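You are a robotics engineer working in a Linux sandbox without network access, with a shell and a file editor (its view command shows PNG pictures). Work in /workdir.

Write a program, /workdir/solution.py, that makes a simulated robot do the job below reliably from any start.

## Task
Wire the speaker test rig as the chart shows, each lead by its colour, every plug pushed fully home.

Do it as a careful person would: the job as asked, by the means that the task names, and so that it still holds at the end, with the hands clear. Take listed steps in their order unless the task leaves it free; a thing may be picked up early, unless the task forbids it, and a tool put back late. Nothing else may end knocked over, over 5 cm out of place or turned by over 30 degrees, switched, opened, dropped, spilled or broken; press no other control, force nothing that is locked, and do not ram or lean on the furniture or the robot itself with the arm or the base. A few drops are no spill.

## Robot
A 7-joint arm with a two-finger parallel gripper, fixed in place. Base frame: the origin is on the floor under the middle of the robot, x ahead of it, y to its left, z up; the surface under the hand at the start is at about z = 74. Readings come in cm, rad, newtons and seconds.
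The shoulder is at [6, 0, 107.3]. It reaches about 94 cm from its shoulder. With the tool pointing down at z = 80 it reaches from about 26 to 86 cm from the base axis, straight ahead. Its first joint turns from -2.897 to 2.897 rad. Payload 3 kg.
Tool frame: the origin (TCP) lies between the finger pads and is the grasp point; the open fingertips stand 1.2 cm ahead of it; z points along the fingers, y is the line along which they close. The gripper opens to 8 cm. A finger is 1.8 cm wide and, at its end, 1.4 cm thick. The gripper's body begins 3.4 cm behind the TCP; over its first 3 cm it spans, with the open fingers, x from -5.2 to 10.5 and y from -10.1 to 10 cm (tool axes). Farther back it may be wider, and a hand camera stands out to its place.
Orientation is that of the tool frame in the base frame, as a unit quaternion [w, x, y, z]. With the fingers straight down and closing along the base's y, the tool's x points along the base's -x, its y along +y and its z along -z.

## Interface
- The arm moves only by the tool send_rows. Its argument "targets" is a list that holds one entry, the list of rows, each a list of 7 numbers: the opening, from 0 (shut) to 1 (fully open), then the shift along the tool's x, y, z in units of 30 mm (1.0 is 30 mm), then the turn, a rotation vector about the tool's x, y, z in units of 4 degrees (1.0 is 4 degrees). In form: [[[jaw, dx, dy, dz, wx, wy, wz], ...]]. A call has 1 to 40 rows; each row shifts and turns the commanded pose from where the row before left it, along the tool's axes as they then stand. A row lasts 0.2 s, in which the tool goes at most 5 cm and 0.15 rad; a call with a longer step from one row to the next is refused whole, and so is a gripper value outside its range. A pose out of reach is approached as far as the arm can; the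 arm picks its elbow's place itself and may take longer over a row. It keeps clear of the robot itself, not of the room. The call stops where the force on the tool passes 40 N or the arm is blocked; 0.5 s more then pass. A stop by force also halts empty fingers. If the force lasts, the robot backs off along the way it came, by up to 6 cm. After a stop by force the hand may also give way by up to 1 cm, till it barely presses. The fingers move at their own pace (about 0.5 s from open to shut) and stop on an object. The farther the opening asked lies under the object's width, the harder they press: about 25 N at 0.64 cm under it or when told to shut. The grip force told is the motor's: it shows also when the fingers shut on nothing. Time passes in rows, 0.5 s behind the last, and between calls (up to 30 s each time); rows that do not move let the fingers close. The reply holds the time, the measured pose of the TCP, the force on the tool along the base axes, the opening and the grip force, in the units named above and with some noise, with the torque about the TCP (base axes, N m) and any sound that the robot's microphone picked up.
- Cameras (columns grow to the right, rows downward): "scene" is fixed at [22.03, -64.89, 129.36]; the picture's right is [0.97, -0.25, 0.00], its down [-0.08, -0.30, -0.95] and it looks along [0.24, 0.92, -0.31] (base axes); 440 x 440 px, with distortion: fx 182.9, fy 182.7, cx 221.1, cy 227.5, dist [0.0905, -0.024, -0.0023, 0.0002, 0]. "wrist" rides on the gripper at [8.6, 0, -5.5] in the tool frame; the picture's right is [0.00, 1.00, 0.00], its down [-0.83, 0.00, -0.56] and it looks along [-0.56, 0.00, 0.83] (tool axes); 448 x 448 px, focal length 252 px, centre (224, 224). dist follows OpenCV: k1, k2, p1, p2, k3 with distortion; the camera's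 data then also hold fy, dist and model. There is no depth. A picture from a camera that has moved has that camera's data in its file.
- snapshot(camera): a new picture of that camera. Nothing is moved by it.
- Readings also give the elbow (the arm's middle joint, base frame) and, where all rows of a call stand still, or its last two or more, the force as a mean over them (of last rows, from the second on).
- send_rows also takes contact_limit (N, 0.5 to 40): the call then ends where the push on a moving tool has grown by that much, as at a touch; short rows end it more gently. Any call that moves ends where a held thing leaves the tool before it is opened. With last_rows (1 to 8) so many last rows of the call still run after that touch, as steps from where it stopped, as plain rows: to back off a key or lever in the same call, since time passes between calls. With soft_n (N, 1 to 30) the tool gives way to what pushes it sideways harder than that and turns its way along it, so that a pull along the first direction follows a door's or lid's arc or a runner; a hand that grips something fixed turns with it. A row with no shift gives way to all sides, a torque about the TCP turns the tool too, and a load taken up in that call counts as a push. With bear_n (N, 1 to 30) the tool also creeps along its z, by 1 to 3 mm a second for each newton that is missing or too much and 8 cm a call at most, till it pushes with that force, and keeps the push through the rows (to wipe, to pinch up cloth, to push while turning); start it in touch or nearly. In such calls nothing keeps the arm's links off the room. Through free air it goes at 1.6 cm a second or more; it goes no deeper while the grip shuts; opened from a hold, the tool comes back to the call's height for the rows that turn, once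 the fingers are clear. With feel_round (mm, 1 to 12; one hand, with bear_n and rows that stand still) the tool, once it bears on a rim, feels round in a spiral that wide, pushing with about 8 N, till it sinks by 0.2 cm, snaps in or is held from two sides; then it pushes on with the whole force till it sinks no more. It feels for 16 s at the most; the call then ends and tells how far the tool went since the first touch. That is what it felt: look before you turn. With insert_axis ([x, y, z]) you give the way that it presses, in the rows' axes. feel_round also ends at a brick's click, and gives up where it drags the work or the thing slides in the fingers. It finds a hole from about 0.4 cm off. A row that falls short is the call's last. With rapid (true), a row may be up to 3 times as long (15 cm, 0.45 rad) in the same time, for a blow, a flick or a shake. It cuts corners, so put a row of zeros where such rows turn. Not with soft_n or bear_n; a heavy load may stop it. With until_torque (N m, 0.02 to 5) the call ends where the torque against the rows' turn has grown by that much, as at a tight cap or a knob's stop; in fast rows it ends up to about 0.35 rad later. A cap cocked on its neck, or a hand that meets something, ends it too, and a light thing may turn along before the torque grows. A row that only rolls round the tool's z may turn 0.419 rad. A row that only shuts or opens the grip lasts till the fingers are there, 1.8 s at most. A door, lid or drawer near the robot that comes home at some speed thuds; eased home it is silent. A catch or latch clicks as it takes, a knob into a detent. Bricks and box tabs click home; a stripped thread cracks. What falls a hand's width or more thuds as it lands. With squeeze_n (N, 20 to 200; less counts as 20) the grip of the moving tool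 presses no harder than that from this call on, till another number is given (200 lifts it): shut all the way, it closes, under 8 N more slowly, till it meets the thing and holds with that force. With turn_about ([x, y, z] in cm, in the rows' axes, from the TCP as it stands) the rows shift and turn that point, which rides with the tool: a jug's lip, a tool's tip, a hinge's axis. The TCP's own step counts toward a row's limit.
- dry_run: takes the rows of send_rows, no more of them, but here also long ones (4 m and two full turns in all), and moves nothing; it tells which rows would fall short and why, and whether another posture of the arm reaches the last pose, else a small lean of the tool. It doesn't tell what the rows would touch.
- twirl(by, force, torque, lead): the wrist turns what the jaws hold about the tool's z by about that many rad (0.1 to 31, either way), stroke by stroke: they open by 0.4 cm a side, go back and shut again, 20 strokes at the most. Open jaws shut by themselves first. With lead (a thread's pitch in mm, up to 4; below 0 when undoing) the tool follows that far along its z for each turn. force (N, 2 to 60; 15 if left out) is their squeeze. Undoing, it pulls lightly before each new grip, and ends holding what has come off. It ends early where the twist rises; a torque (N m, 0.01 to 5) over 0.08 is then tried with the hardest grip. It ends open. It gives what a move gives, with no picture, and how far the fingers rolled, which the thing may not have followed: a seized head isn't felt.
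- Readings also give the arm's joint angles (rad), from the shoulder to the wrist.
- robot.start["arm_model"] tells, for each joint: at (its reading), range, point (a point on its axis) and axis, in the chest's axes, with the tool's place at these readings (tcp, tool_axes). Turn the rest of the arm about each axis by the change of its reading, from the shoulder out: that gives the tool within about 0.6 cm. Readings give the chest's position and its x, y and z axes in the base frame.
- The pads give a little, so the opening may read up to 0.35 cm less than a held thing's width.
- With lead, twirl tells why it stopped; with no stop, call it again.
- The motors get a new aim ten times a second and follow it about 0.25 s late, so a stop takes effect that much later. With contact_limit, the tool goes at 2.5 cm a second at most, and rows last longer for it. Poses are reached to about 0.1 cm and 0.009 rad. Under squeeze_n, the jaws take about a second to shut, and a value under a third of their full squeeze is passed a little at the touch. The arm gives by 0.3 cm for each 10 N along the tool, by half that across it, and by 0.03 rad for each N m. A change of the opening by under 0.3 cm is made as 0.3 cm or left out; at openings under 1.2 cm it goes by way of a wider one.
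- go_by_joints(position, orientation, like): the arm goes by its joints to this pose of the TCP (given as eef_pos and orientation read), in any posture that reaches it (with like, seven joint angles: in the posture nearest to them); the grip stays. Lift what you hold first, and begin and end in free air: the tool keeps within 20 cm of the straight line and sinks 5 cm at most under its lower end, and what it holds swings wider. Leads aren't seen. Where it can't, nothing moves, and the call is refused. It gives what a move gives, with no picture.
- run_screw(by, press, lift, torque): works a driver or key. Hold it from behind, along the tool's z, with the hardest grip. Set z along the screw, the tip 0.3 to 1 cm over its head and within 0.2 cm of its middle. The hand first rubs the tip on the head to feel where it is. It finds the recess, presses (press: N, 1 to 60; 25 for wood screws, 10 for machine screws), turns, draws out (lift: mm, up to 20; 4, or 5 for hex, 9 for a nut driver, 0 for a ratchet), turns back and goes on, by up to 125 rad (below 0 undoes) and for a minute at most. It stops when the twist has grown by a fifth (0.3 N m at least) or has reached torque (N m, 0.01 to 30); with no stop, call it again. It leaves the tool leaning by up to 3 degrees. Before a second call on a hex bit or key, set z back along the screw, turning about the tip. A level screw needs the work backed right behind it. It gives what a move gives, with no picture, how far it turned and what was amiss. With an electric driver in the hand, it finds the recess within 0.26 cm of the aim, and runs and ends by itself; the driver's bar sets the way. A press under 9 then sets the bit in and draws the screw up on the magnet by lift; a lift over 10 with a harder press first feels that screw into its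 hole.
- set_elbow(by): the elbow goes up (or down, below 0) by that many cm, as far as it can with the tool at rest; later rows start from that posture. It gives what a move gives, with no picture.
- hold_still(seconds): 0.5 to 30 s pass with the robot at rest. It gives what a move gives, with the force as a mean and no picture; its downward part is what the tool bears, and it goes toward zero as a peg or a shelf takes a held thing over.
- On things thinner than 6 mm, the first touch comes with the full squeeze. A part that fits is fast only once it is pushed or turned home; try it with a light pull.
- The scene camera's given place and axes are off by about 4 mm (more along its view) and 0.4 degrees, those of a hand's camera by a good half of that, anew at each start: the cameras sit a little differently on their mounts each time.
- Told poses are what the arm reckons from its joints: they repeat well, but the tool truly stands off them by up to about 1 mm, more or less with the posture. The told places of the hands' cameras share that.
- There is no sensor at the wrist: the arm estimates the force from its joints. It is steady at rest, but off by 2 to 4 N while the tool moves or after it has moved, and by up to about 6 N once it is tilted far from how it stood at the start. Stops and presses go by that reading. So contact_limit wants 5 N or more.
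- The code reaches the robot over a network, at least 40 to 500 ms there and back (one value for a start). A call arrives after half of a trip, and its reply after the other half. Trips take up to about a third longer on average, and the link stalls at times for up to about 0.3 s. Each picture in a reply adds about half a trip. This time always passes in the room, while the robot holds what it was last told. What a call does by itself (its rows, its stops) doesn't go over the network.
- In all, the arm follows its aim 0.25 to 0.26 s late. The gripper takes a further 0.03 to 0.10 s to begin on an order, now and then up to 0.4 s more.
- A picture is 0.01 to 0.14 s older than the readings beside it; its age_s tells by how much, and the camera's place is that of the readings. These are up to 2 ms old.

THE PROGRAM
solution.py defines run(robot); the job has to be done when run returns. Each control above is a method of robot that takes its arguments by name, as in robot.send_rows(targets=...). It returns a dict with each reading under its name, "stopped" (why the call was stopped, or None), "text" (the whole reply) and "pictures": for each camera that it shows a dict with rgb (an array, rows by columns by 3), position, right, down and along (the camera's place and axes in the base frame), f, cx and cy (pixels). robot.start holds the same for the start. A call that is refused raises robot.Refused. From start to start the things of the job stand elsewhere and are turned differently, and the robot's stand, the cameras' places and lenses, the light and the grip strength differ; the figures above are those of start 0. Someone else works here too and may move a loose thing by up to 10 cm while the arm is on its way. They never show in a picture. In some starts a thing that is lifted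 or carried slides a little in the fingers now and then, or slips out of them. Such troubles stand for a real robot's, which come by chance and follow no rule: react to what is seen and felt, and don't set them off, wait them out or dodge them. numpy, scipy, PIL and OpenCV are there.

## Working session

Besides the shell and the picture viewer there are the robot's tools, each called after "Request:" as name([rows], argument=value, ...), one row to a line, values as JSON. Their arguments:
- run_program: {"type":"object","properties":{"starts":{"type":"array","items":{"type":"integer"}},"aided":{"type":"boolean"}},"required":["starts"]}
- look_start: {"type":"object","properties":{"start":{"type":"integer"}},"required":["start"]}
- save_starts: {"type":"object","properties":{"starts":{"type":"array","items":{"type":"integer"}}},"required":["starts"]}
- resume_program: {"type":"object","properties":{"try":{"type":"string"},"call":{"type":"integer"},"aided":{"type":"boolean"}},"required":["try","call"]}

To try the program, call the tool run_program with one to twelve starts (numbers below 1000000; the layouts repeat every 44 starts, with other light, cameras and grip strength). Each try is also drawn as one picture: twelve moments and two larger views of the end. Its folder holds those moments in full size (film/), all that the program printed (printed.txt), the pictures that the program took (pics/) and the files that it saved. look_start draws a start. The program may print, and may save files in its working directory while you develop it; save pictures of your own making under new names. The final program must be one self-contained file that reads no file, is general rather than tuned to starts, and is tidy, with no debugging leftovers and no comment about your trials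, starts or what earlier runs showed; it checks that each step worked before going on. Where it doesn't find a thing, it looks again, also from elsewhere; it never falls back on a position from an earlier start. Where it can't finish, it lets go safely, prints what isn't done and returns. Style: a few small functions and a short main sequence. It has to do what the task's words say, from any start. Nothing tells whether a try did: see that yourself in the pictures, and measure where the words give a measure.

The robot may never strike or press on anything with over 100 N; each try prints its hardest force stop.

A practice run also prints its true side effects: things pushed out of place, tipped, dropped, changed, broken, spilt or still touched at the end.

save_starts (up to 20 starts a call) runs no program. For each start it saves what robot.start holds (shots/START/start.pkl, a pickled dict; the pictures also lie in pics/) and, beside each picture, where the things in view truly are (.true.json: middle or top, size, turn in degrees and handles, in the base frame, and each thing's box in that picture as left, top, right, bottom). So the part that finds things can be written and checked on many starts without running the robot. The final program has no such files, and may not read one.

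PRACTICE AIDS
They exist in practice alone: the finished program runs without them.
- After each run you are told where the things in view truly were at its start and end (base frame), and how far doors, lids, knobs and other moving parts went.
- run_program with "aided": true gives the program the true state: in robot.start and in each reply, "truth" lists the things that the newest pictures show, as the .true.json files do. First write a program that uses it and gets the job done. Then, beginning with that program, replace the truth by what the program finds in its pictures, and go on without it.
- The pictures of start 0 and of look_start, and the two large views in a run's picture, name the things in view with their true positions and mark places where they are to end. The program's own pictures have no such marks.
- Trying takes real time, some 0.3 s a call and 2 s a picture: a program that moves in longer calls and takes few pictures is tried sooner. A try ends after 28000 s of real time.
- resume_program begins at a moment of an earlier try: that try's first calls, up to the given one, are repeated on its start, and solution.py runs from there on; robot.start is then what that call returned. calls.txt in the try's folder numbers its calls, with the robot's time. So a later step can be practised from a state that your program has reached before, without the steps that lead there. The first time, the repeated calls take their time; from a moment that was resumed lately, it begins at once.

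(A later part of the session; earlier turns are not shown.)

```bash
cd /workdir && cat src/b_view.py src/c_plug.py
```

```text
# ---------------------------------------------------------------- pictures

def pick(image, pixels):
    """The image's values at pixel places of any shape."""
    flat = pixels.astype(np.float32).reshape(-1, pixels.shape[-2], 2)
    values = cv2.remap(image, flat[..., 0], flat[..., 1], cv2.INTER_LINEAR)
    return values.reshape(pixels.shape[:-1] + image.shape[2:])


def log_grey(rgb):
    return np.log(cv2.cvtColor(rgb, cv2.COLOR_RGB2GRAY).astype(np.float32) + 8)


def hue_match(chroma, hue):
    """How far each pixel's chroma goes along a hue, and how far off it, in units of that hue."""
    hue = np.asarray(hue) / np.dot(hue, hue)
    return chroma @ hue, np.abs(chroma @ [-hue[1], hue[0]])


class View:
    """A wrist picture with its camera in the rig's frame; mount corrects the camera's seat."""

    def __init__(self, picture, mount, rig):
        self.rgb, self.focal = picture['rgb'], picture['f']
        self.centre = np.array([picture['cx'], picture['cy']]) - 0.5
        axes = rig.axes.T @ np.array([picture['right'], picture['down'], picture['along']], float).T
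        self.place = rig.from_base(picture['position']) + axes @ mount[:3]
        self.axes = axes @ Rotation.from_rotvec(mount[3:]).as_matrix()

    def project(self, points):
        local = (np.asarray(points, float) - self.place) @ self.axes
        return self.centre + self.focal * local[..., :2] / np.maximum(local[..., 2:], 0.1)

    def at_height(self, pixels, height):
        """Where the pixels' rays come down to a height; rays that don't are taken far away."""
        rays = np.insert((pixels - self.centre) / self.focal, 2, 1, axis=-1) @ self.axes.T
        return self.place + rays * ((height - self.place[2]) / np.minimum(rays[..., 2], -1e-3))[..., None]

    def seen_from(self, origin, axes):
        other = copy.copy(self)
        other.place, other.axes = (self.place - origin) @ axes, axes.T @ self.axes
        return other


class Look(View):
    """A view of the bench, with a map of each lead's colour."""

    def __init__(self, picture, mount, rig):
        super().__init__(picture, mount, rig)
        v, u = np.indices(self.rgb.shape[:2])
        x, y, _ = np.moveaxis(self.at_height(np.dstack([u, v]), BENCH), -1, 0)
        off_hand = (v < 283) | ((np.abs(u - 224) < 60) & (v < 420))
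        self.open_bench = ((x < 0) & (y > -73) & (y < 10) & off_hand).astype(np.float32)
        bench = (self.open_bench > 0) & (x > -33) & (v < 283)
        soft = cv2.GaussianBlur(self.rgb.astype(np.float32), (0, 0), 0.7) + 6
        self.colour = soft / np.median(soft[bench] if bench.any() else soft[v < 283], axis=0)
        logs = np.log(self.colour)
        chroma = logs[..., [0, 2]] - logs[..., 1:2]
        self.tint = {}
        for colour, hue in HUE.items():
            along, off = hue_match(chroma, hue)
            if colour == 'white':
                tint = ramp(along, 0.3, 0.7) * ramp(along, 2, 1.5) * ramp(off, 0.8, 0.5)
                tint *= ramp(self.stands_out(logs[..., [0, 2]].mean(2)), 0.1, 0.4)
            else:
                tint = ramp(along - 1.2 * off, 0.25, 0.6)
            self.tint[colour] = tint.astype(np.float32)

    @staticmethod
    def stands_out(brightness):
        coarse = np.clip(brightness[::4, ::4] * 60 + 128, 0, 255).astype(np.uint8)
        return brightness - (cv2.resize(cv2.medianBlur(coarse, 21), brightness.shape[::-1]) - 128.0) / 60

    def sees(self, point):
        u, v = self.project(point)
        return 14 < u < 434 and 14 < v < 420 and self.open_bench[int(v), int(u)] > 0


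# ---------------------------------------------------------------- finding the rig and reading the chart

def dark_spots(rgb):
    grey = log_grey(rgb)
    smooth = cv2.GaussianBlur(grey, (0, 0), 0.7)
    angles = np.linspace(0, 2 * np.pi, 16, endpoint=False)
    circle = np.column_stack([np.cos(angles), np.sin(angles)])
    spots, kept = [], []
    for size in (1.0, 1.6, 2.5):
        depth = cv2.GaussianBlur(grey, (0, 0), 2 * size) - cv2.GaussianBlur(grey, (0, 0), size)
        for v, u in np.argwhere((depth == cv2.dilate(depth, np.ones((5, 5)))) & (depth > 0.025)):
            ring = pick(smooth, [u, v] + 2.8 * size * circle) - smooth[v, u]
            if ring.min() > max(0.1, 0.6 * np.median(ring)):
                spots.append((depth[v, u], u, v))
    for _, u, v in sorted(spots, reverse=True):
        if all(distance((u, v), other) > 4 for other in kept):
            kept.append((u, v))
    return np.array(kept, float).reshape(-1, 2)


def match_socket_row(view):
    """The placing of the rig that explains most dark spots as its sockets, or None."""
    spots = view.at_height(dark_spots(view.rgb), SOCKET_Z)[:, :2]
    best_score, best = 5.5, None
    for first, second in product(spots, spots):
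        span = distance(first, second)
        if not 8 < span < 62:
            continue
        right = (second - first) / span
        ahead = np.array([-right[1], right[0]])
        row = (spots - first)[np.abs((spots - first) @ ahead) < 0.5] @ right
        if (first - view.place[:2]) @ ahead < 5 or len(row) < 6:
            continue
        for a, b in combinations(SOCKET_Y, 2):
            if abs(a - b - span) < 0.04 * span + 0.2:
                miss = np.abs(a - row[:, None] * (a - b) / span - SOCKET_Y).min(0)
                score = np.maximum(0, 1 - (miss / 0.5) ** 2).sum()
                if score > best_score:
                    origin = (first + second + right * (a + b)) / 2
                    best_score, best = score, Placing(*origin, np.degrees(np.arctan2(ahead[1], ahead[0])))
    return best


def find_hole(view, socket, reach):
    """The middle of an empty socket's hole, sought near its expected place, or None."""
    grain, radius = 0.04, HOLE[socket]
    margin, search = int(2.2 * radius / grain), int(reach / grain)
    steps = np.arange(-margin - search, margin + search + 1) * grain
    face = socket_place(socket) + steps[None, :, None] * LEFT + steps[:, None, None] * UP
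    patch = pick(log_grey(view.rgb), view.project(face))
    out = np.hypot(*np.meshgrid(steps[search:-search], steps[search:-search]))
    match = cv2.matchTemplate(patch, ramp(out - radius, -0.06, 0.06).astype(np.float32), cv2.TM_CCOEFF_NORMED)
    _, best, _, (i, j) = cv2.minMaxLoc(match)
    if best < 0.7 or not (0 < i < 2 * search and 0 < j < 2 * search):
        return None
    spot = patch[j:j + len(out), i:i + len(out)]
    finer = [0.5 * (a - c) / min(a - 2 * b + c, -1e-9) for a, b, c in (match[j, i - 1:i + 2], match[j - 1:j + 2, i])]
    hole = face[j + margin, i + margin] + grain * np.array([0, *finer])
    u, v = view.project(hole)
    dark = spot[out > 1.5 * radius].mean() - spot[out < 0.5 * radius].mean() > 0.15
    return hole if dark and 8 < u < 440 and 8 < v < 420 else None


def adjust(pictures, rig):
    """Fit the rig's placing and the camera's seat to the holes; None if they don't agree."""
    values = np.array([*rig.origin[:2], rig.heading, *np.zeros(6)])

    def views(values):
        return [View(picture, values[3:], Placing(*values[:3])) for picture in pictures]

    def misses(values):
        now = views(values)
        return np.concatenate([now[k].project(socket_place(socket)) - pixel for k, socket, pixel in sightings]
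                              + [values[3:6] / 0.4, values[6:] / 0.006])

    for reach in (1.4, 0.5, 0.3):
        holes = [(k, view, socket, find_hole(view, socket, reach)) for k, view in enumerate(views(values))
                 for socket in range(10) if distance(socket_place(socket), view.place) < 38]
        sightings = [(k, socket, view.project(hole)) for k, view, socket, hole in holes if hole is not None]
        if len(sightings) < 15:
            return None
        values = least_squares(misses, values, loss='cauchy' if reach < 1 else 'soft_l1', f_scale=0.7,
                               x_scale=[1] * 6 + [0.03] * 3).x
    print('cal', values.round(3), len(sightings), np.median(np.abs(misses(values))).round(2))  #D
    if np.median(np.abs(misses(values))) > 0.7 or len({socket for _, socket, _ in sightings}) < 8:
        return None
    return Placing(*values[:3]), values[3:]


def rig_guesses(arm):
    """Rough placings of the rig, from the first picture and then from one lookout after another."""
    yield match_socket_row(View(arm.robot.start['pictures']['wrist'], arm.mount, arm.rig))
    bearing = np.degrees(np.arctan2(arm.place[1], arm.place[0]))
    headings = sorted((-60, -30, 0, 25, 50, 75), key=lambda heading: abs(heading - bearing - 10))
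    for (radius, height), heading in product(((46, 104), (52, 98), (38, 100)), headings):
        arm.rise(height - 2)
        arm.move(frame(heading) @ [radius, 0, height], frame(heading, 8), settle=1)
        print('   lookout', radius, heading)  #D
        yield match_socket_row(View(arm.picture(), arm.mount, arm.rig))


def locate_rig(arm):
    poses = [(-9, -9, 86, 25, 0), (-8, -13, 88, -25, 25), (-8, -26, 86, 25, 20),
             (-9, -32, 88, -10, -5), (-8, -46, 86, -30, 10), (-8, -52, 88, 10, 25)]
    for rough in filter(None, rig_guesses(arm)):
        arm.rig, pictures = rough, []
        arm.travel([-14, -9, 100], frame(0))
        for *place, heading, tilt in poses:
            arm.move(place, frame(heading, tilt), settle=1)
            pictures.append(arm.picture())
        fitted = adjust(pictures, rough)
        if fitted:
            arm.rig, arm.mount = fitted
            return
        arm.rig = Placing()
    raise Stuck('the rig was not found')


def chart_terminals(view):
    """The colour of each terminal on the chart, from left to right, or None."""
    y, z = np.meshgrid(np.arange(0, -64, -0.15), np.arange(104, 86, -0.3))
    sheet = pick(cv2.GaussianBlur(view.rgb, (0, 0), 0.7), view.project(np.dstack([20 + 0 * y, y, z])))
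    logs = np.log((sheet + 6.0) / (np.median(sheet, axis=(0, 1)) + 6))
    chroma = logs[..., [0, 2]] - logs[..., 1:2]
    masks = {}
    for colour in HUE.keys() - {'white'}:
        along, off = hue_match(chroma, np.subtract(HUE[colour], HUE['white']))
        masks[colour] = cv2.erode((along - off > 0.4).astype(np.uint8), np.ones((3, 2)))
    for row in range(len(sheet)):
        runs = {colour: np.flatnonzero(np.diff(mask[row], prepend=0, append=0)).reshape(-1, 2)
                for colour, mask in masks.items()}
        dots = sorted((run.mean(), colour) for colour in runs for run in runs[colour])
        if any(len(found) != 2 for found in runs.values()):
            continue
        across = np.array([place for place, _ in dots])
        for slots in combinations(range(10), 8):
            line = np.polyfit(CHART_SLOTS[list(slots)], across, 1)
            if np.abs(np.polyval(line, CHART_SLOTS[list(slots)]) - across).max() < 0.012 * line[0]:
                colours = dict(zip(slots, (colour for _, colour in dots)))
                return [colours.get(slot, 'white') for slot in range(10)]
    return None


def read_chart(arm):
    for *place, tilt in ((-5, -31, 106, 40), (-12, -31, 104, 45), (-2, -27, 102, 48), (-10, -36, 108, 38)):
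        arm.move(place, frame(0, tilt), settle=1)
        wiring = chart_terminals(View(arm.picture(), arm.mount, arm.rig))
        if wiring:
            return wiring
    raise Stuck('the chart could not be read')


# ---------------------------------------------------------------- finding plugs and cables

def outline(view, pose):
    """Points of the body's inner box along its outline, and the outline's normals in the picture."""
    pixels = view.project(CORNERS @ frame(*pose[3:]).T + pose[:3])
    hull = cv2.convexHull(pixels.astype(np.float32), returnPoints=False)[:, 0]
    points, normals = [], []
    for i, j in zip(hull, np.roll(hull, -1)):
        side = pixels[j] - pixels[i]
        normal = np.array([side[1], -side[0]]) / (np.hypot(*side) + 1e-9)
        count = int(np.clip(round(np.hypot(*side) / 2), 1, 12))
        for share in (np.arange(count) + 0.5) / count:
            points.append(CORNERS[i] + share * (CORNERS[j] - CORNERS[i]))
            normals.append(normal * np.sign(normal @ (pixels[i] - pixels.mean(0))))
    return np.array(points), np.array(normals)


def rim(view, pose, points, normals):
    placed = points @ frame(*pose[3:]).T + pose[:3]
    return view.project(placed) + normals * (ROUND * view.focal / distance(placed, view.place))[:, None]


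def find_edges(look, colour, pose, reach):
    """For each outline point the nearby edge of the plug's colour, and how sure it is."""
    points, normals = outline(look, pose)
    start = rim(look, pose, points, normals)
    offsets = np.arange(-reach - 2, reach + 2.1, 0.5)
    pixels = start[:, None] + offsets[:, None] * normals[:, None]
    sideways = (normals @ [[0, 1], [-1, 0]])[:, None]
    neutral = np.exp(np.insert(HUE['white'], 1, 0))
    values = np.mean([pick(look.colour, pixels + k * sideways) for k in (-1.5, 0, 1.5)], axis=0) / neutral
    tint = pick(look.tint[colour], pixels)
    offsets, inner, outer = offsets[4:-4], tint[:, :-8], tint[:, 8:]
    step = values[:, 2:-6] - values[:, 6:-2]
    grey = step.mean(2)
    tone = distance(step, grey[..., None])
    if colour == 'white':
        slope = strength = np.hypot(2 * tone, 0.5 * grey)
    else:
        hue = np.insert(np.subtract(HUE[colour], HUE['white']), 1, 0)
        hue = (hue - hue.mean()) / distance(hue, hue.mean())
        slope = np.hypot(tone, 0.3 * grey)
        fading = np.log((values[:, :-8] + 1e-3) / (values[:, 8:] + 1e-3)) @ hue
        strength = 0.6 * np.maximum(fading, 0) * slope / (slope.max(1, keepdims=True) + 1e-6)
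    score = np.sqrt(strength) * (0.5 + np.maximum(inner - outer, 0)) * (1 - 0.8 * outer)
    score *= np.exp(-0.25 * (offsets / reach) ** 2)
    near = np.abs(np.arange(len(offsets)) - score.argmax(1)[:, None]) <= 3
    peak = (np.maximum(slope - 0.6 * (slope * near).max(1, keepdims=True), 0) + 1e-9) * near
    edges = start + (peak @ offsets / peak.sum(1))[:, None] * normals
    return points, normals, edges, ramp(score.max(1), 0.06, 0.16) * ((start > 3) & (start < 444)).all(1)


def fit_body(looks, colour, guess, slack, reaches=(7, 5, 3, 2)):
    """Fit a plug's pose to its outlines; also gives the share of the outline that was found."""
    pose, stiffness = np.array(guess, float), np.array(slack, float) ** -2
    nudges = np.diag([0.01] * 3 + [0.2] * 3)

    def gaps(pose):
        return np.concatenate([((rim(look, pose, points, normals) - edges) * normals).sum(1)
                               for look, (points, normals, edges, _) in zip(looks, found)])

    for reach in reaches:
        found = [find_edges(look, colour, pose, reach) for look in looks]
        sure = np.concatenate([edge[3] for edge in found])
        slopes = np.array([(gaps(pose + nudge) - gaps(pose)) / nudge.sum() for nudge in nudges])
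        for _ in range(3):
            gap = gaps(pose)
            weighted = slopes * sure / (1 + (gap / (0.4 * reach)) ** 2) ** 2
            pose -= np.linalg.solve(weighted @ slopes.T + np.diag(stiffness),
                                    weighted @ gap + (pose - guess) * stiffness)
    return pose, float(np.mean(sure * np.exp(-(gaps(pose) / 1.2) ** 2)))


def spot_plugs(look, colour):
    """Rough poses of thick patches of a colour that have a cable at one end only."""
    grid = np.stack(np.meshgrid(np.arange(-38, 0, 0.15), np.arange(-73, 11, 0.15), LYING_Z), -1)[:, :, 0]
    marks = np.array([(x, y, 0, 1 / 12) for x in (-1.2, -0.4, 0.4, 1.2) for y in (-0.45, 0, 0.45)]
                     + [(x, 0, 0, 0.5 / 4) for x in (-2.1, -2.6, -3.1, -3.6)]
                     + [(x, 0, 0, -0.7 / 3) for x in (2.7, 3.1, 3.5)]
                     + [(x, y, 0, -0.6 / 8) for x in (-3, -1, 1, 2.6) for y in (-1.5, 1.5)])
    headings = np.arange(-180, 180, 10.0)
    turned = np.array([marks[:, :3] @ frame(heading).T for heading in headings])
    shifts = 0.3 * np.array(list(product(range(-3, 4), range(-3, 4), [0])))
    tint = look.tint[colour] * look.open_bench
    thick = cv2.erode(pick(tint, look.project(grid)), cv2.getStructuringElement(cv2.MORPH_ELLIPSE, (7, 7)))
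    thick = cv2.GaussianBlur(thick, (0, 0), 4)
    for middle in grid[(thick == cv2.dilate(thick, np.ones((13, 13)))) & (thick > 0.08)]:
        scores = pick(tint, look.project(middle + shifts[:, None, None] + turned)) @ marks[:, 3]
        i, j = np.unravel_index(scores.argmax(), scores.shape)
        if scores[i, j] > 0.75:
            yield Plug(colour, np.array([*(middle + shifts[i]), headings[j], 0, 0]), scores[i, j])


def cable_behind(looks, colour, pose):
    """How much more of its colour the looks show behind a body than ahead of it."""
    ends = [[body_point(pose, side * x) for x in (2.1, 2.6, 3.1, 3.6)] for side in (1, -1)]
    ahead, behind = np.swapaxes([pick(look.tint[colour], look.project(ends)) for look in looks], 0, 1)
    return (behind.min(0).mean() + behind.mean()) / 2 - ahead.min(0).mean()


def find_plugs(looks, colour):
    """The plugs of a colour that lie on the bench, the surest first."""
    fits, found = [], []
    for rough in (plug for look in looks for plug in spot_plugs(look, colour)):
        showing = [look for look in looks if look.sees(rough.pose[:3])]
        if showing:
            pose, share = fit_body(showing, colour, rough.pose, (2, 2, 0.3, 30, 6, 8))
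            score = rough.score + 2 * share + cable_behind(showing, colour, pose) + 0.15 * np.cos(np.radians(pose[3]))
            fits += [Plug(colour, pose, score)] if share > 0.45 and score > 2.8 else []
    for plug in sorted(fits, key=lambda plug: -plug.score):
        if all(segment_distance(plug.pose[:2], body_point(other.pose, -1.5)[:2], body_point(other.pose, 1.5)[:2]) > 1.0
               for other in found):
            found.append(plug)
    return found


def trace_cables(looks, colour):
    """Points along the cables of a colour, placed in depth by two looks."""
    heights = np.arange(CABLE_Z, SOCKET_Z + 1.5, 0.125)
    tints = [look.tint[colour] * look.open_bench for look in looks]
    traced = [np.zeros((0, 3))]
    for this, other in ((0, 1), (1, 0)):
        depth = cv2.distanceTransform((tints[this] > 0.5).astype(np.uint8), cv2.DIST_L2, 5)
        ridge = np.argwhere((depth > 1) & (depth > cv2.dilate(depth, np.ones((3, 3))) - 0.3))[:, ::-1]
        if len(ridge):
            rays = np.stack([looks[this].at_height(ridge, height) for height in heights], 1)
            pixels = looks[other].project(rays)
            match = pick(cv2.GaussianBlur(tints[other], (0, 0), 1.6), pixels)
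            level = (match > 0.93 * match.max(1, keepdims=True)).argmax(1)
            level[(match.max(1) < 0.4) | (level < 3)] = 0
            sure = (match.max(1) > 0.4) | (pick(looks[other].open_bench, pixels)[:, 0] < 0.5)
            traced.append(rays[np.arange(len(rays)), level][sure])
    return np.unique(np.round(np.concatenate(traced) * 4), axis=0) / 4


def front_pitch(look, pose):
    """A held plug's pitch, from the first change of tone between the box's face and the body."""
    rear = body_point(pose, -1.5)
    pitches = pose[4] + np.arange(28, -20, -0.5)
    edge = np.array([(2.98, y, 0.68) for y in np.linspace(-0.48, 0.48, 17)])
    values = pick(look.colour, look.project([rear + edge @ frame(0, pitch).T for pitch in pitches]))
    grey = values.mean(2)
    lit = cv2.erode(ramp(grey / np.median(grey[:24]), 0.7, 0.85), np.ones((5, 3))) + 0.02
    rows = np.log((values * lit[..., None]).sum(1))
    tone = rows - rows.mean(1, keepdims=True)
    steps = [distance(tone[i + 1:i + 5].mean(0), tone[i - 5:i - 1].mean(0)) for i in range(5, len(tone) - 5)]
    for i, step in enumerate(steps):
        if step > 0.024 and step == max(steps[max(0, i - 4):i + 5]):
            return pitches[i + 5]
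    return pose[4]


def measure_held(look, colour, guess, lean):
    """The held plug's pose in the hand's frame, with lean added to its pitch, or None."""
    shifts = [(0, 0), (0, 0.3), (0, -0.3), (0.6, 0.3), (-0.6, -0.3), (0.4, 0.6), (-0.4, -0.6), (-1, -0.7)]
    fits = [fit_body([look], colour, guess + [x, 0, z, 0, pitch, 0], (0.4, 0.4, 0.4, 0.4, 6, 0.6), (6, 3, 2))
            for x, z in shifts for pitch in (-14, -7, 0, 7, 14)]
    pose, share = max(fits, key=lambda fit: fit[1] - 0.004 * abs(fit[0][4] - guess[4]))
    print('   held', pose.round(2), round(share, 2), 'guess', guess.round(2), 'front %.1f' % front_pitch(look, pose))  #D
    if share < 0.45:
        return None
    pitch = front_pitch(look, pose) + lean
    return np.array([*(body_point(pose, -1.5) + 1.5 * frame(0, pitch)[:, 0]), 0, pitch, 0])


class Bench:
    """What is known of the wiring, the filled sockets and the loose plugs."""

    def __init__(self, wiring):
        self.wiring, self.filled, self.loose = wiring, set(), []
        self.tries, self.held_back = Counter(), {}

    def empty_sockets(self, colour):
        return [s for s in range(10) if self.wiring[s] == colour and s not in self.filled]

    def plugs(self, colour):
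        return [plug for plug in self.loose if plug.colour == colour]

    def lacks_plugs(self):
        return any(len(self.plugs(colour)) < len(self.empty_sockets(colour)) for colour in HUE)

    def update(self, looks):
        unseen = [plug for plug in self.loose if not any(look.sees(plug.pose[:3]) for look in looks)]
        self.loose = []
        for colour in HUE:
            wanted = len(self.empty_sockets(colour))
            found = find_plugs(looks, colour) if wanted else []
            found += [plug for plug in unseen if plug.colour == colour
                      and all(distance(plug.pose[:2], new.pose[:2]) > 3 for new in found)]
            self.loose += sorted(found, key=lambda plug: -plug.score)[:wanted]

    def forget(self, plug):
        self.loose = [other for other in self.loose if other is not plug]


def look_down(arm, x, y, height=92):
    """A look at the bench around x, y, as nearly from above as the arm reaches."""
    arm.rise(BOX_TOP + 6)
    if arm.width < 8:
        arm.set_jaws(8)
    for tilt in (-10, 0, 10, 20):
        if arm.travel([np.clip(x - 3, -26, -12) - 0.3 * (tilt + 10), np.clip(y, -64, 7), height], frame(0, tilt)):
            break
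    return arm.look()


def search_bench(arm, bench):
    """Look over the whole bench, from other places again as long as a plug is missing."""
    for x, height, across in ((-14, 96, (-9, -31, -53)), (-8, 92, (0, -20, -42, -60)), (-24, 94, (-5, -25, -45, -60))):
        order = sorted(across, reverse=bool(arm.place[1] > -30))
        bench.update([look_down(arm, x, y, height) for y in order])
        if not bench.lacks_plugs():
            return
```

```bash
cd /workdir && cat src/d_plan.py
```

```text
# ---------------------------------------------------------------- planning

def pair_up(bench):
    """Give each loose plug a socket, such that no lead crosses itself."""
    jobs = []
    for colour in HUE:
        plugs = sorted(bench.plugs(colour), key=lambda plug: -body_point(plug.pose, -3)[1])
        sockets = bench.empty_sockets(colour)
        if len(plugs) == 1:
            sockets.sort(key=lambda socket: abs(SOCKET_Y[socket] - plugs[0].pose[1]))
        jobs += zip(plugs, sockets)
    return [(plug, socket) for plug, socket in jobs if bench.tries[socket] < MOST_TRIES]


def next_job(bench):
    """The plug and socket to do next, so that cables come to lie over few plugs that are still loose."""
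    jobs = pair_up(bench)
    places = np.array([body_point(plug.pose, -0.5)[:2] for plug, _ in jobs])

    @lru_cache(None)
    def covering(job, finishes_lead):
        plug, socket = jobs[job]
        own, other = sorted((SOCKET_Y[s] for s in range(10) if bench.wiring[s] == plug.colour),
                            key=lambda y: y != SOCKET_Y[socket])
        bend = (own + other) / 2 if finishes_lead else np.mean([body_point(end.pose, -15)[1] for end in bench.plugs(plug.colour)])
        path = np.array([(-2, own), (-11, own), (-19, bend), (-11, other), (-2, other)][:5 if finishes_lead else 3])
        gap = np.min([segment_distance(places, a, b) for a, b in zip(path, path[1:])], axis=0)
        cost = np.exp(-(gap / 3) ** 2) * (0.6 + 0.4 * ramp(places[:, 0], -14, -8))
        cost += 0.6 * ramp(places[:, 0], -9, -7) * ramp(np.abs(places[:, 1] - own), 5, 3.5)
        beyond = (places[:, 1] - own) * np.sign(other - own)
        return np.where([end.colour == plug.colour for end, _ in jobs], 1.5 * ramp(beyond, 7, 1), cost)

    @lru_cache(None)
    def cheapest(left):
        options = []
        for job in left:
            rest = left - {job}
            ends = Counter(jobs[other][0].colour for other in rest)
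            cost = covering(job, jobs[job][0].colour not in ends)[list(rest)].sum() + 0.2 * list(ends.values()).count(1)
            cost += 0.1 * max(0, bench.tries[jobs[job][1]] - 3) * len(rest) + 0.0001 * job * len(rest)
            options.append((cost + cheapest(rest)[0], job))
        return min(options, default=(0, None))

    next_job.dbg = jobs, covering, cheapest  #D
    return jobs[cheapest(frozenset(range(len(jobs))))[1]]


def follow_cable(cable, pose):
    """Places and headings along the first stretch of a plug's cable."""
    place, heading, stretch = body_point(pose, -3.0), pose[3], []
    while len(stretch) < 9 and len(cable):
        steps = place - cable
        gaps, turns = np.hypot(*steps.T[:2]), np.abs(wrap(np.degrees(np.arctan2(steps[:, 1], steps[:, 0])) - heading))
        cost = np.where((gaps > 0.9) & (turns < 85), gaps + turns / 60 + np.abs(steps[:, 2]), np.inf)
        if cost.min() > 3.5:
            break
        step = place - cable[distance(cable, cable[cost.argmin()]) < 0.55].mean(0)
        place, heading = place - step, heading + 0.7 * wrap(np.degrees(np.arctan2(step[1], step[0])) - heading)
        stretch.append((place, heading))
    return stretch


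def obstacles_around(plug, bench, looks):
    """Points on everything else that lies near a plug, and the plug's own stretch of cable."""
    points, stretch = [], []
    for colour in HUE:
        cable = trace_cables(looks, colour)
        if colour == plug.colour:
            stretch = follow_cable(cable, plug.pose)
            path = [body_point(plug.pose, 4.6), body_point(plug.pose, -3)] + [place for place, _ in stretch]
            for a, b in zip(path, path[1:]):
                cable = cable[(segment_distance(cable[:, :2], a[:2], b[:2]) > 0.7) | (cable[:, 2] > b[2] + 1.5)]
        points.append(cable)
    for other in bench.loose:
        if other is not plug:
            shape = [(x, y, 0.45) for x in np.arange(-1.4, 1.5, 0.2) for y in (-0.45, 0, 0.45)]
            shape += [(x, 0, 0.1) for x in np.arange(-3, HALF_BODY + PIN[bench.wiring.index(other.colour)], 0.2)]
            points.append(np.array(shape) @ frame(*other.pose[3:]).T + other.pose[:3])
    points = np.concatenate(points)
    return points[distance(points[:, :2], plug.pose[:2]) < 22], stretch


def hand_is_clear(grip, filled):
    """Whether the hand keeps off the boxes and the plugs in them."""
    axes = frame(grip.heading, grip.tilt)
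    hull = [(x, side * y, z) for x, y, z in ((1.7, 10, 3.4), (-1.7, 10, 3.4), (3.2, 10, 9), (-3.2, 10, 9), (5.2, 2, 4.4),
                                             (-10.5, 4, 4.4), (0.9, 3.2, -1.2)) for side in (-1, 1)]
    x, _, z = (np.array(hull) @ axes.T + grip.place).T
    if max(0, grip.side * axes[0, 1]) + x[z < BOX_TOP + 3].max() > -0.4:
        return False
    shape = [(-6.6, 0, -0.3), (-4.6, 0, 0)] + [(x, y, 0.7) for x in (-3.2, -1.6) for y in (-0.7, 0.7)]
    plugs = np.array([socket_place(socket) + point for socket in filled for point in shape]).reshape(-1, 3)
    x, y, z = ((plugs - grip.place) @ axes).T
    across = np.abs(y - grip.side / 2) - abs(grip.side) / 2
    on_finger = (np.abs(x) < 1.25) & (across < grip.width / 2 + 1.9 + 0.27 * z)
    on_palm = (np.abs(x) < 2) & (across < 10.3) & (z > 3.2)
    return not (on_finger | on_palm).any()


def crowding(obstacles, grip):
    """How much the fingers would land on or shut in; cables higher up are merely pushed aside."""
    x, y, z = ((obstacles - grip.place) @ frame(grip.heading, grip.tilt)).T
    z = z + 1.2
    low = ramp(z, grip.hover + 1.3, grip.hover + 0.5)
    coming_down = ramp(np.abs(y - grip.side), 2.0, 1.5) * ramp(z, grip.hover - 0.3, grip.hover)
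    opened = ramp(np.abs(y) - grip.width / 2, 2.0, 1.5) * ramp(z, -0.25, 0) * (0.05 + 0.95 * low)
    return (ramp(np.abs(x), 1.5, 1.0) * np.maximum(coming_down, opened)).sum() / 10


def fingertip_drop(tilt):
    return 1.2 * np.cos(np.radians(tilt)) + 0.9 * np.sin(np.radians(tilt))


def body_grips(plug, least_tilt):
    """Ways to take a plug by its body: fit for plugging in, or else just to shift it."""
    tilts = sorted({max(least_tilt, tilt) for tilt in (15, 20, 26)})
    turns = np.sign(plug.pose[3]) * np.array([0, 10, 20, 30, -15])
    for back, lift, narrow, turn, tilt in product((0.5, 0.2, 0.9, 1.3, -0.6, 2.0), (0, 0.45), (None, 0, -1, 1), turns, tilts):
        fit = (0.3 if turn else 0) < back < 1.5
        width = 1.4 / np.cos(np.radians(turn)) + 1.8 * np.tan(np.radians(abs(turn))) + (1.6 if narrow is None else 0.9)
        place = body_point(plug.pose, -back) + frame(plug.pose[3])[:, 1] * 0.2 * (narrow or 0)
        place[2] = max(place[2], LYING_Z) - 0.48 + lift + fingertip_drop(tilt)
        cost = 0.3 * abs(back - 0.5) + 0.4 * lift + 0.01 * abs(turn) + 0.015 * (tilt - tilts[0])
        cost += (0 if narrow is None else 0.08 + 0.05 * abs(narrow)) + (0 if fit else 0.7)
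        yield Grip(cost, place, plug.pose[3] - turn, tilt, width, 1.65 - lift, 0, 'body', fit)
        if abs(plug.pose[3]) > 100 and not turn:
            yield Grip(cost + 0.7, place, wrap(plug.pose[3] + 180), tilt, width, 1.65 - lift, 0, 'body', False)


def cable_grips(stretch):
    """Ways to take a plug by its cable, to shift it."""
    for k, (place, heading) in enumerate(stretch):
        heading = wrap(heading + 180) if abs(wrap(heading)) > 110 else heading
        for turn, tilt in product(np.sign(heading) * np.array([0, 25]), (8, 20)):
            spot = np.array([*place[:2], max(BENCH + 0.03, place[2] - 0.6) + fingertip_drop(tilt)])
            cost = 1.3 + 0.06 * k + 0.01 * (abs(turn) + tilt)
            yield Grip(cost, spot, heading - turn, tilt, 2.2, 1.0, 0, 'cable', False)


def choose_grip(arm, bench, plug, socket, obstacles, stretch):
    """The least crowded grip that the arm reaches; later tries at a socket vary the choice."""
    chance = np.random.default_rng(bench.tries[socket])
    obstacles = obstacles[distance(obstacles[:, :2], body_point(plug.pose, -3)[:2]) < 15]
    options, grips = [*body_grips(plug, least_tilt(arm, socket)), *cable_grips(stretch)], []
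    for straight, side in product(options, (0, 1, -1, 2.2, -2.2)):
        grip = straight._replace(side=side)
        if grip.part != bench.held_back.get(socket) and hand_is_clear(grip, bench.filled):
            luck = chance.uniform(0, 0.25) * min(3, max(0, bench.tries[socket] - 2))
            grips.append(grip._replace(cost=grip.cost + 0.05 * abs(side) + 2 * crowding(obstacles, grip) + luck))
    beyond = []
    for grip in sorted(grips, key=lambda grip: grip.cost):
        if not any(grip.tilt <= other.tilt and abs(grip.heading - other.heading) < 5
                   and distance(grip.place, other.place) < 2 for other in beyond):
            if arm.reaches(grip.place, frame(grip.heading, grip.tilt)):
                return grip
            beyond.append(grip)
    return None


def lifting_spot(grip, obstacles):
    """Where a gripped plug can be brought without pushing a cable, and be raised without catching one."""
    raised = obstacles[obstacles[:, 2] > CABLE_Z + 0.6, :2]
    entry = (grip.place + grip.side * frame(grip.heading)[:, 1])[:2]

    def cost(spot):
        overhead = ramp(segment_distance(raised, spot - [2, 0], spot + [5.3, 0]), 1.8, 1).sum()
        pushed = ramp(segment_distance(raised, entry, spot), 1.2, 0.6).sum()
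        return 0.06 * distance(spot, entry) + np.sqrt(overhead / 10) + np.sqrt(pushed / 10)

    return min((np.array([min(entry[0], -10.7) - x, entry[1] + y]) for x in range(7) for y in range(-5, 6)), key=cost)


def free_spot(arm, plug, socket, obstacles):
    """A pose near a plug where it would lie clear of other things, pointing more at the boxes."""
    heading = plug.pose[3] - np.clip(plug.pose[3], -90, 90)
    options = []
    for x, y in product(np.arange(-24, -10), plug.pose[1] + np.arange(-9, 10)):
        pose = np.array([x, y, LYING_Z, heading, 0, 0])
        ahead, across, height = ((obstacles - pose[:3]) @ frame(heading)).T
        beside = ramp(np.abs(ahead + 0.5), 3.5, 2) * ramp(np.abs(across), 4.2, 2.5)
        beneath = ramp(np.abs(ahead - 0.5), 5, 4) * ramp(np.abs(across), 1.5, 0.8)
        cost = np.sqrt((beside + beneath) @ (0.2 + 0.8 * ramp(height, 2.5, 1.5)) / 10)
        cost += 0.05 * distance(pose[:2], plug.pose[:2]) + 0.03 * abs(y - SOCKET_Y[socket])
        if -66 < y < 4:
            options.append((cost, tuple(pose)))
    for _, pose in sorted(options)[:40:4]:
        if arm.reaches(np.add(pose[:3], UP), frame(0, 15)):
            return np.array(pose)
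    return plug.pose
```

```bash
cd /workdir && cat src/e_act.py src/z_dev.py
```

```text
# ---------------------------------------------------------------- handling

def socket_axes(arm, socket, tilt):
    """The hand's axes for a socket, rolled about the plug as far as reach demands, or None."""
    for roll in (0, 8, 15, 20):
        bearing = arm.rig.from_base([0, 0, 0])[1] - SOCKET_Y[socket]
        axes = frame(0, 0, -np.sign(bearing) * roll) @ frame(0, tilt)
        if arm.reaches(socket_place(socket) + [-0.3, 0, 1], axes):
            return axes
    return None


@lru_cache(None)
def least_tilt(arm, socket):
    return next((tilt for tilt in (15, 20, 24) if socket_axes(arm, socket, tilt - 1) is not None), 28)


def let_go(arm):
    """Open just enough and draw the hand off along the fingers."""
    arm.move(arm.place)
    arm.set_jaws(arm.state['opening'] + 1.3)
    arm.creep(arm.place + 3 * arm.axes[:, 2])


def withdraw(arm):
    """Rise towards the boxes, so that a cable that hangs on the fingers slips off."""
    for width in (8, 1.5, 8, 4):
        start = arm.place
        if arm.creep([max(start[0], -8), start[1], 98], limit=9) or not arm.state['stopped']:
            return
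        print('   hooked', arm.place.round(1))  #D
        arm.move([max(arm.place[0], -6), arm.place[1], max(arm.place[2] - 6, BOX_TOP + 2)], frame(0, -10), step=1)
        arm.set_jaws(width)
    raise Stuck('a lead hangs on the hand')


def take(arm, plug, grip):
    """Come down with shut fingers, open them low and grip, if the plug still lies there."""
    axes = frame(grip.heading, grip.tilt)
    hover = grip.place + grip.hover * axes[:, 2]
    entry = hover + grip.side * axes[:, 1]
    arm.width = 0
    if not (arm.move(entry + 11 * axes[:, 2], axes) and arm.move(entry + 5 * axes[:, 2], step=1.5, settle=1)):
        return False
    pose, share = fit_body([arm.look()], plug.colour, plug.pose, (0.3, 1, 0.05, 10, 2, 4))
    print('   above', (pose - plug.pose).round(2), round(share, 2))  #D
    if grip.fit and (share < 0.3 or distance(pose[:2], plug.pose[:2]) > 0.7):
        return False
    if not arm.creep(entry, limit=8):
        return False
    arm.width = grip.width
    if arm.move(hover, step=0.5, settle=1, contact_limit=10):
        arm.creep(grip.place, limit=8)
    short = distance(arm.place, grip.place)
    print('   short %.2f' % short)  #D
    return short < 0.8 and arm.set_jaws(0) > 0.08


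def draw_out(arm, grip, spot):
    """Bring a gripped plug out from under other leads and turn it straight, just over the bench."""
    place = arm.place + 1.6 * UP
    halfway = (place + grip.side * arm.axes[:, 1] + [*spot, place[2]]) / 2
    print('   lift at', (spot - place[:2]).round(1))  #D
    return (arm.creep(place) and arm.creep(halfway, frame(grip.heading / 2, grip.tilt))
            and arm.creep([*spot, place[2]], frame(0, grip.tilt)))


def unhook(arm, grip):
    """Free a plug whose neck hangs in a bend of another lead: on into the loop, then up."""
    x, y, z = arm.place + frame(grip.heading) @ [6, 0, 1]
    x = min(x, -11)
    return (arm.creep(arm.place + UP) and arm.creep([x, y, z]) and arm.creep([x, y, BOX_TOP + 2])
            and arm.creep([x, y, BOX_TOP + 2], frame(0, grip.tilt)))


def put_down(arm, place, axes):
    """Bring what the hand holds to a place on the bench; False if it is held back on the way."""
    print('   put down at', place.round(1))  #D
    height = place[2] + 1.3
    if arm.place[2] > place[2] + 2:
        arm.creep(arm.place - AHEAD)
        height = BOX_TOP
    arm.creep([*arm.place[:2], height])
    arrived = arm.creep([*place[:2], height], axes)
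    arm.creep([*arm.place[:2], place[2]], limit=7)
    return arrived


def shift(arm, plug, grip, spot):
    """Move the hand such that the plug comes to lie at a spot."""
    turn = spot[3] - plug.pose[3]
    place = spot[:3] + frame(turn) @ (grip.place - plug.pose[:3])
    place[2] = max(place[2], BENCH + fingertip_drop(grip.tilt)) + 0.1
    return put_down(arm, place, frame(0 if grip.fit else grip.heading + turn, grip.tilt))


def push_home(arm, home, calm):
    """Push on until the plug bears hard, as it should with the hand at the x of home; False if it never does."""
    aim = arm.place + 0.5 * AHEAD
    for _ in range(14):
        stopped = not arm.move(aim, step=0.2, settle=2)
        push = calm - arm.force[0]
        if stopped or push > 25 or arm.place[0] > min(home + 0.7, -1.3):
            break
        aim = aim + AHEAD * np.clip(0.035 * (27 - push), 0.1, 0.6)
    print('   push %.1f, past home %.2f' % (push, arm.place[0] - home))  #D
    return stopped or push > 15


def plug_in(arm, colour, socket, held):
    """Carry the held plug to its socket and push it home; False if it is still loose in the hand."""
    hole, pin = socket_place(socket), PIN[socket]

    def place_for(offset):
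        return hole + offset - axes @ body_point(held, HALF_BODY + pin)

    axes = socket_axes(arm, socket, -held[4])
    if axes is None or not (arm.creep([*arm.place[:2], BOX_TOP]) and arm.creep(place_for([-5.5, 0, 3.3]), axes)
                            and arm.creep(place_for([-2, 0, 2]))):
        return False
    for lean in (0, -3.5, 3.5):
        if not arm.creep(place_for([-2, 0, -1]), axes):
            return False
        look, calm = arm.look(), arm.force[0]
        held = measure_held(look.seen_from(arm.place, arm.axes), colour, held, lean)
        if held is None or not (3 < -held[4] < 33 and -0.1 < held[0] < 1.9):
            return False
        seen = find_hole(look, socket, 0.6)
        hole, axes = hole if seen is None else seen, socket_axes(arm, socket, -held[4])
        print('   hole', None if seen is None else (seen - socket_place(socket)).round(2))  #D
        if axes is None:
            return False
        if not (arm.creep(place_for([-1.2, 0, 0]), axes) and arm.creep(place_for([-0.4, 0, 0]))):
            continue
        check_truth(arm, colour, socket, held)  #D
        along = HAND_TO_TOOL @ axes.T @ AHEAD
        arm.send(arm.still_rows(3), bear_n=14, feel_round=5, insert_axis=[float(v) for v in along])
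        print('   feel', (arm.place - place_for(0)).round(2), arm.state['stopped'])  #D
        mouth = place_for(0)
        if arm.place[0] > mouth[0] + 0.55 and distance(arm.place[1:], mouth[1:]) < 0.55:
            if push_home(arm, mouth[0] + pin, calm) and arm.place[0] > mouth[0] + pin / 2:
                return True
        arm.move([mouth[0] - 1, *arm.place[1:]], step=0.3)
    return False


def seated_plug(looks, colour, socket):
    """The pose of the plug in a socket, which may droop if only its tip is in, or None."""
    guesses = [(gap, 0, roll) for gap in (0, 0.6, 1.2, 2) for roll in (0, 30, -30)] + [(2.3, 7, 0), (2.3, 14, 0)]
    fits = [fit_body(looks, colour, [*(socket_place(socket) - (HALF_BODY + gap) * frame(0, pitch)[:, 0]), 0, pitch, roll],
                     (1, 0.2, 0.01, 0.5, 0.5, 15), (5, 3, 2)) for gap, pitch, roll in guesses]
    pose, share = max(fits, key=lambda fit: fit[1] - 0.01 * fit[0][4])
    print('   gap', socket, colour, '%.2f' % gap_of(pose), 'share %.2f' % share, 'dy %.2f pitch %.0f roll %.0f' % (pose[1] - SOCKET_Y[socket], pose[4], pose[5]), len(looks))  #D
    return pose if share > 0.35 else None


def gap_of(pose):
    """How far a plug's body stands off the box's face."""
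    return -HALF_BODY - pose[0]


def push_again(arm, colour, socket, pose, afresh=False):
    """Take a plug that sits in its socket and push it home; if it jams, or if told to, plug it in afresh."""
    tilt = least_tilt(arm, socket)
    axes = socket_axes(arm, socket, tilt)
    if axes is None:
        return
    place = body_point(pose, -0.6) + 0.8 * axes[:, 2]
    arm.width = 3.0
    arm.move(place + 4 * axes[:, 2], axes, step=2)
    if arm.creep(place, limit=8) and arm.set_jaws(0) > 1:
        home = place[0] + gap_of(pose)
        push_home(arm, home, arm.force[0])
        if afresh or arm.place[0] < home - 0.8:
            arm.move([home - PIN[socket] - 1, *arm.place[1:]], step=0.3)
            if not plug_in(arm, colour, socket, np.array([0.6, 0, -0.8, 0, pose[4] - tilt, 0])):
                put_down(arm, np.array([-13, SOCKET_Y[socket], LYING_Z + 1]), frame(0, tilt))
    let_go(arm)


def make_sure(arm, bench, socket):
    """Look at a plug that was just let go, and push again while it isn't home."""
    for again in (True, True, False):
        pose = seated_plug([arm.look()], bench.wiring[socket], socket)
        if pose is None:
            return
        if gap_of(pose) < HOME_GAP or not again:
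            bench.filled.add(socket)
            return
        push_again(arm, bench.wiring[socket], socket, pose)


def work_on(arm, bench, plug, socket, looks):
    """One try at a plug: plug it in if it can be gripped well, or else shift it to a better place."""
    obstacles, stretch = obstacles_around(plug, bench, looks)
    grip = choose_grip(arm, bench, plug, socket, obstacles, stretch)
    note(arm, 'plan', plug=plug, socket=socket, grip=grip, obstacles=obstacles, stretch=stretch)  #D
    print('==', len(arm.robot.log), plug.colour, socket, plug.pose.round(1), grip and 'cost %.2f at %s head %.0f tilt %d w %.1f side %.1f %s' % (grip.cost, (frame(plug.pose[3]).T @ (grip.place - plug.pose[:3])).round(1), grip.heading, grip.tilt, grip.width, grip.side, 'fit' if grip.fit else grip.part.upper()))  #D
    hooked = bench.held_back.pop(socket, None) == 'cable'
    if grip is None:
        return
    gripped = take(arm, plug, grip)
    print('   opening %.2f force %.0f' % (arm.state['opening'], arm.state['grasp_force']))  #D
    middle = arm.axes.T @ (plug.pose[:3] - arm.place) * [1, 0, 1]
    ready = gripped and grip.fit and 1.1 < arm.state['opening'] < 1.6
    if gripped and hooked:
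        ready &= unhook(arm, grip)
    elif ready:
        ready = draw_out(arm, grip, lifting_spot(grip, obstacles))
    plugged = ready and plug_in(arm, plug.colour, socket, np.array([*middle, 0, -grip.tilt, 0]))
    if not plugged:
        free = not arm.state['stopped']
        if gripped and arm.state['opening'] > 0.08:
            free &= shift(arm, plug, grip, free_spot(arm, plug, socket, obstacles))
        if not free:
            bench.held_back[socket] = grip.part
    let_go(arm)
    if plugged:
        bench.forget(plug)
        make_sure(arm, bench, socket)
    else: print('   NOT PLUGGED')  #D
    withdraw(arm)


def plug_in_loose_ends(arm, bench):
    searched_with = None
    while True:
        if bench.lacks_plugs() and (searched_with != len(bench.filled) or not bench.loose):
            searched_with = len(bench.filled)
            search_bench(arm, bench)
        if not pair_up(bench):
            return
        wanted, socket = next_job(bench)
        x, y = wanted.pose[:2]
        sides = sorted((np.clip(y, -57, 0) + side for side in (-7, 7)), key=lambda side: abs(side - arm.place[1]))
        looks = [look_down(arm, x, side) for side in sides]
        bench.update(looks)
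        plug, socket = next_job(bench) if pair_up(bench) else (None, socket)
        bench.tries[socket] += 1
        if plug and distance(plug.pose[:2], (x, y)) < 9:
            work_on(arm, bench, plug, socket, looks)


def inspect_sockets(arm, bench):
    """Look at all sockets; gives the poses of the plugs that are in them but not home."""
    looks, poses = [], {}
    arm.rise(BOX_TOP + 6)
    arm.set_jaws(8)
    for y in sorted(np.arange(4, -64, -9.5), reverse=bool(arm.place[1] > -30)):
        if arm.travel([-8, y, 87], frame(0, 20)):
            looks.append(arm.look())
    for socket, colour in enumerate(bench.wiring):
        looks.sort(key=lambda look: abs(look.place[1] - SOCKET_Y[socket]))
        poses[socket] = seated_plug(looks[:2], colour, socket)
    bench.filled = {socket for socket, pose in poses.items() if pose is not None}
    return {socket: poses[socket] for socket in bench.filled if gap_of(poses[socket]) > HOME_GAP}


def wire_up(arm, bench):
    for rounds_left in (4, 3, 2, 1, 0):
        plug_in_loose_ends(arm, bench)
        proud = inspect_sockets(arm, bench)
        if len(bench.filled) == 10 and not proud:
            return
        for socket, pose in proud.items() if rounds_left else ():
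            arm.travel(socket_place(socket) + [-7, 0, 10], frame(0, 20))
            push_again(arm, bench.wiring[socket], socket, pose, afresh=rounds_left in (3, 2))
            withdraw(arm)
    raise Stuck(f'empty sockets: {sorted(set(range(10)) - bench.filled)}; not surely home: {sorted(proud)}')


def run(robot):
    robot = Recorder(robot)  #D
    arm = Arm(robot)
    try:
        locate_rig(arm)
        note(arm, 'rig', rig=[*arm.rig.origin[:2], arm.rig.heading], fix=arm.mount)  #D
        wire_up(arm, Bench(read_chart(arm)))
        print('All ten plugs are home.')
    except Stuck as trouble:
        print('Not done:', trouble)
    finally:  #D
        robot.save()  #D
    arm.rise(BOX_TOP + 12)


import pickle, sys
np.set_printoptions(suppress=True, linewidth=200)
class Recorder:
    def __init__(s, robot):
        s.robot, s.start, s.Refused, s.log, s.last, s.calls = robot, robot.start, robot.Refused, [], robot.start, 0
    def send_rows(s, **k):
        s.calls += 1; s.last = s.robot.send_rows(**k)
        if s.last['stopped'] and 'bear_n' not in k: print('   [%d] stop in %s: %s' % (s.calls, sys._getframe(1).f_code.co_name and [sys._getframe(i).f_code.co_name for i in range(3, 7)], s.last['stopped'][:90]))
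        if 'out of reach' in s.last['text']: print('   [%d] short in %s: %s' % (s.calls, [sys._getframe(i).f_code.co_name for i in range(3, 6)], s.last['text'].split('out of reach')[1][30:130]))
        return s.last
    def go_by_joints(s, **k):
        s.calls += 1
        if s.calls > 1000: raise Stuck('dev budget')
        s.last = s.robot.go_by_joints(**k)
        if s.last['stopped']: print('   [%d] STOP in travel: %s' % (s.calls, s.last['stopped'][:90]))
        return s.last
    def dry_run(s, **k):
        s.calls += 1; return s.robot.dry_run(**k)
    def snapshot(s, **k):
        s.calls += 1; r = s.robot.snapshot(**k)
        names = [sys._getframe(i).f_code.co_name for i in range(2, 5)]
        tag = [n for n in names if n not in ('look', 'look_from', '<listcomp>')][0]
        s.log.append(dict(tag=tag, pic=r['pictures']['wrist'], truth=r.get('truth'), call=s.calls, r={k: v for k, v in s.last.items() if k != 'pictures'}))
        return r
    def save(s):
        print('calls', s.calls, 'pictures', sum('pic' in e for e in s.log), 'time', s.last['time_s'])
        pickle.dump(s.log, open('log.pkl', 'wb')); open('log.txt', 'w').write(''.join(LINES))
def note(arm, tag, **k):
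    arm.robot.log.append(dict(tag=tag, call=arm.robot.calls, **{n: (tuple(v) if isinstance(v, tuple) else v) for n, v in k.items()}))
def check_truth(arm, colour, socket, held):
    T = [t for t in arm.robot.last.get('truth') or [] if t['name'] == colour + ' plug']
    if T:
        t = min(T, key=lambda t: distance(arm.rig.from_base(t['centre']), arm.place))
        print('   truth centre', (arm.rig.from_base(t['centre']) - socket_place(socket) + AHEAD * (t['size'][2] / 2 + 0.4)).round(2), t['tilt'], round(wrap(t['yaw'] + 90 - arm.rig.heading)))
LINES, real_print = [], print
def print(*a):
    LINES.append(' '.join(map(str, a)) + '\n')
    if str(a[0]).startswith(('All ten', 'Not done', 'calls')): real_print(*a)
```

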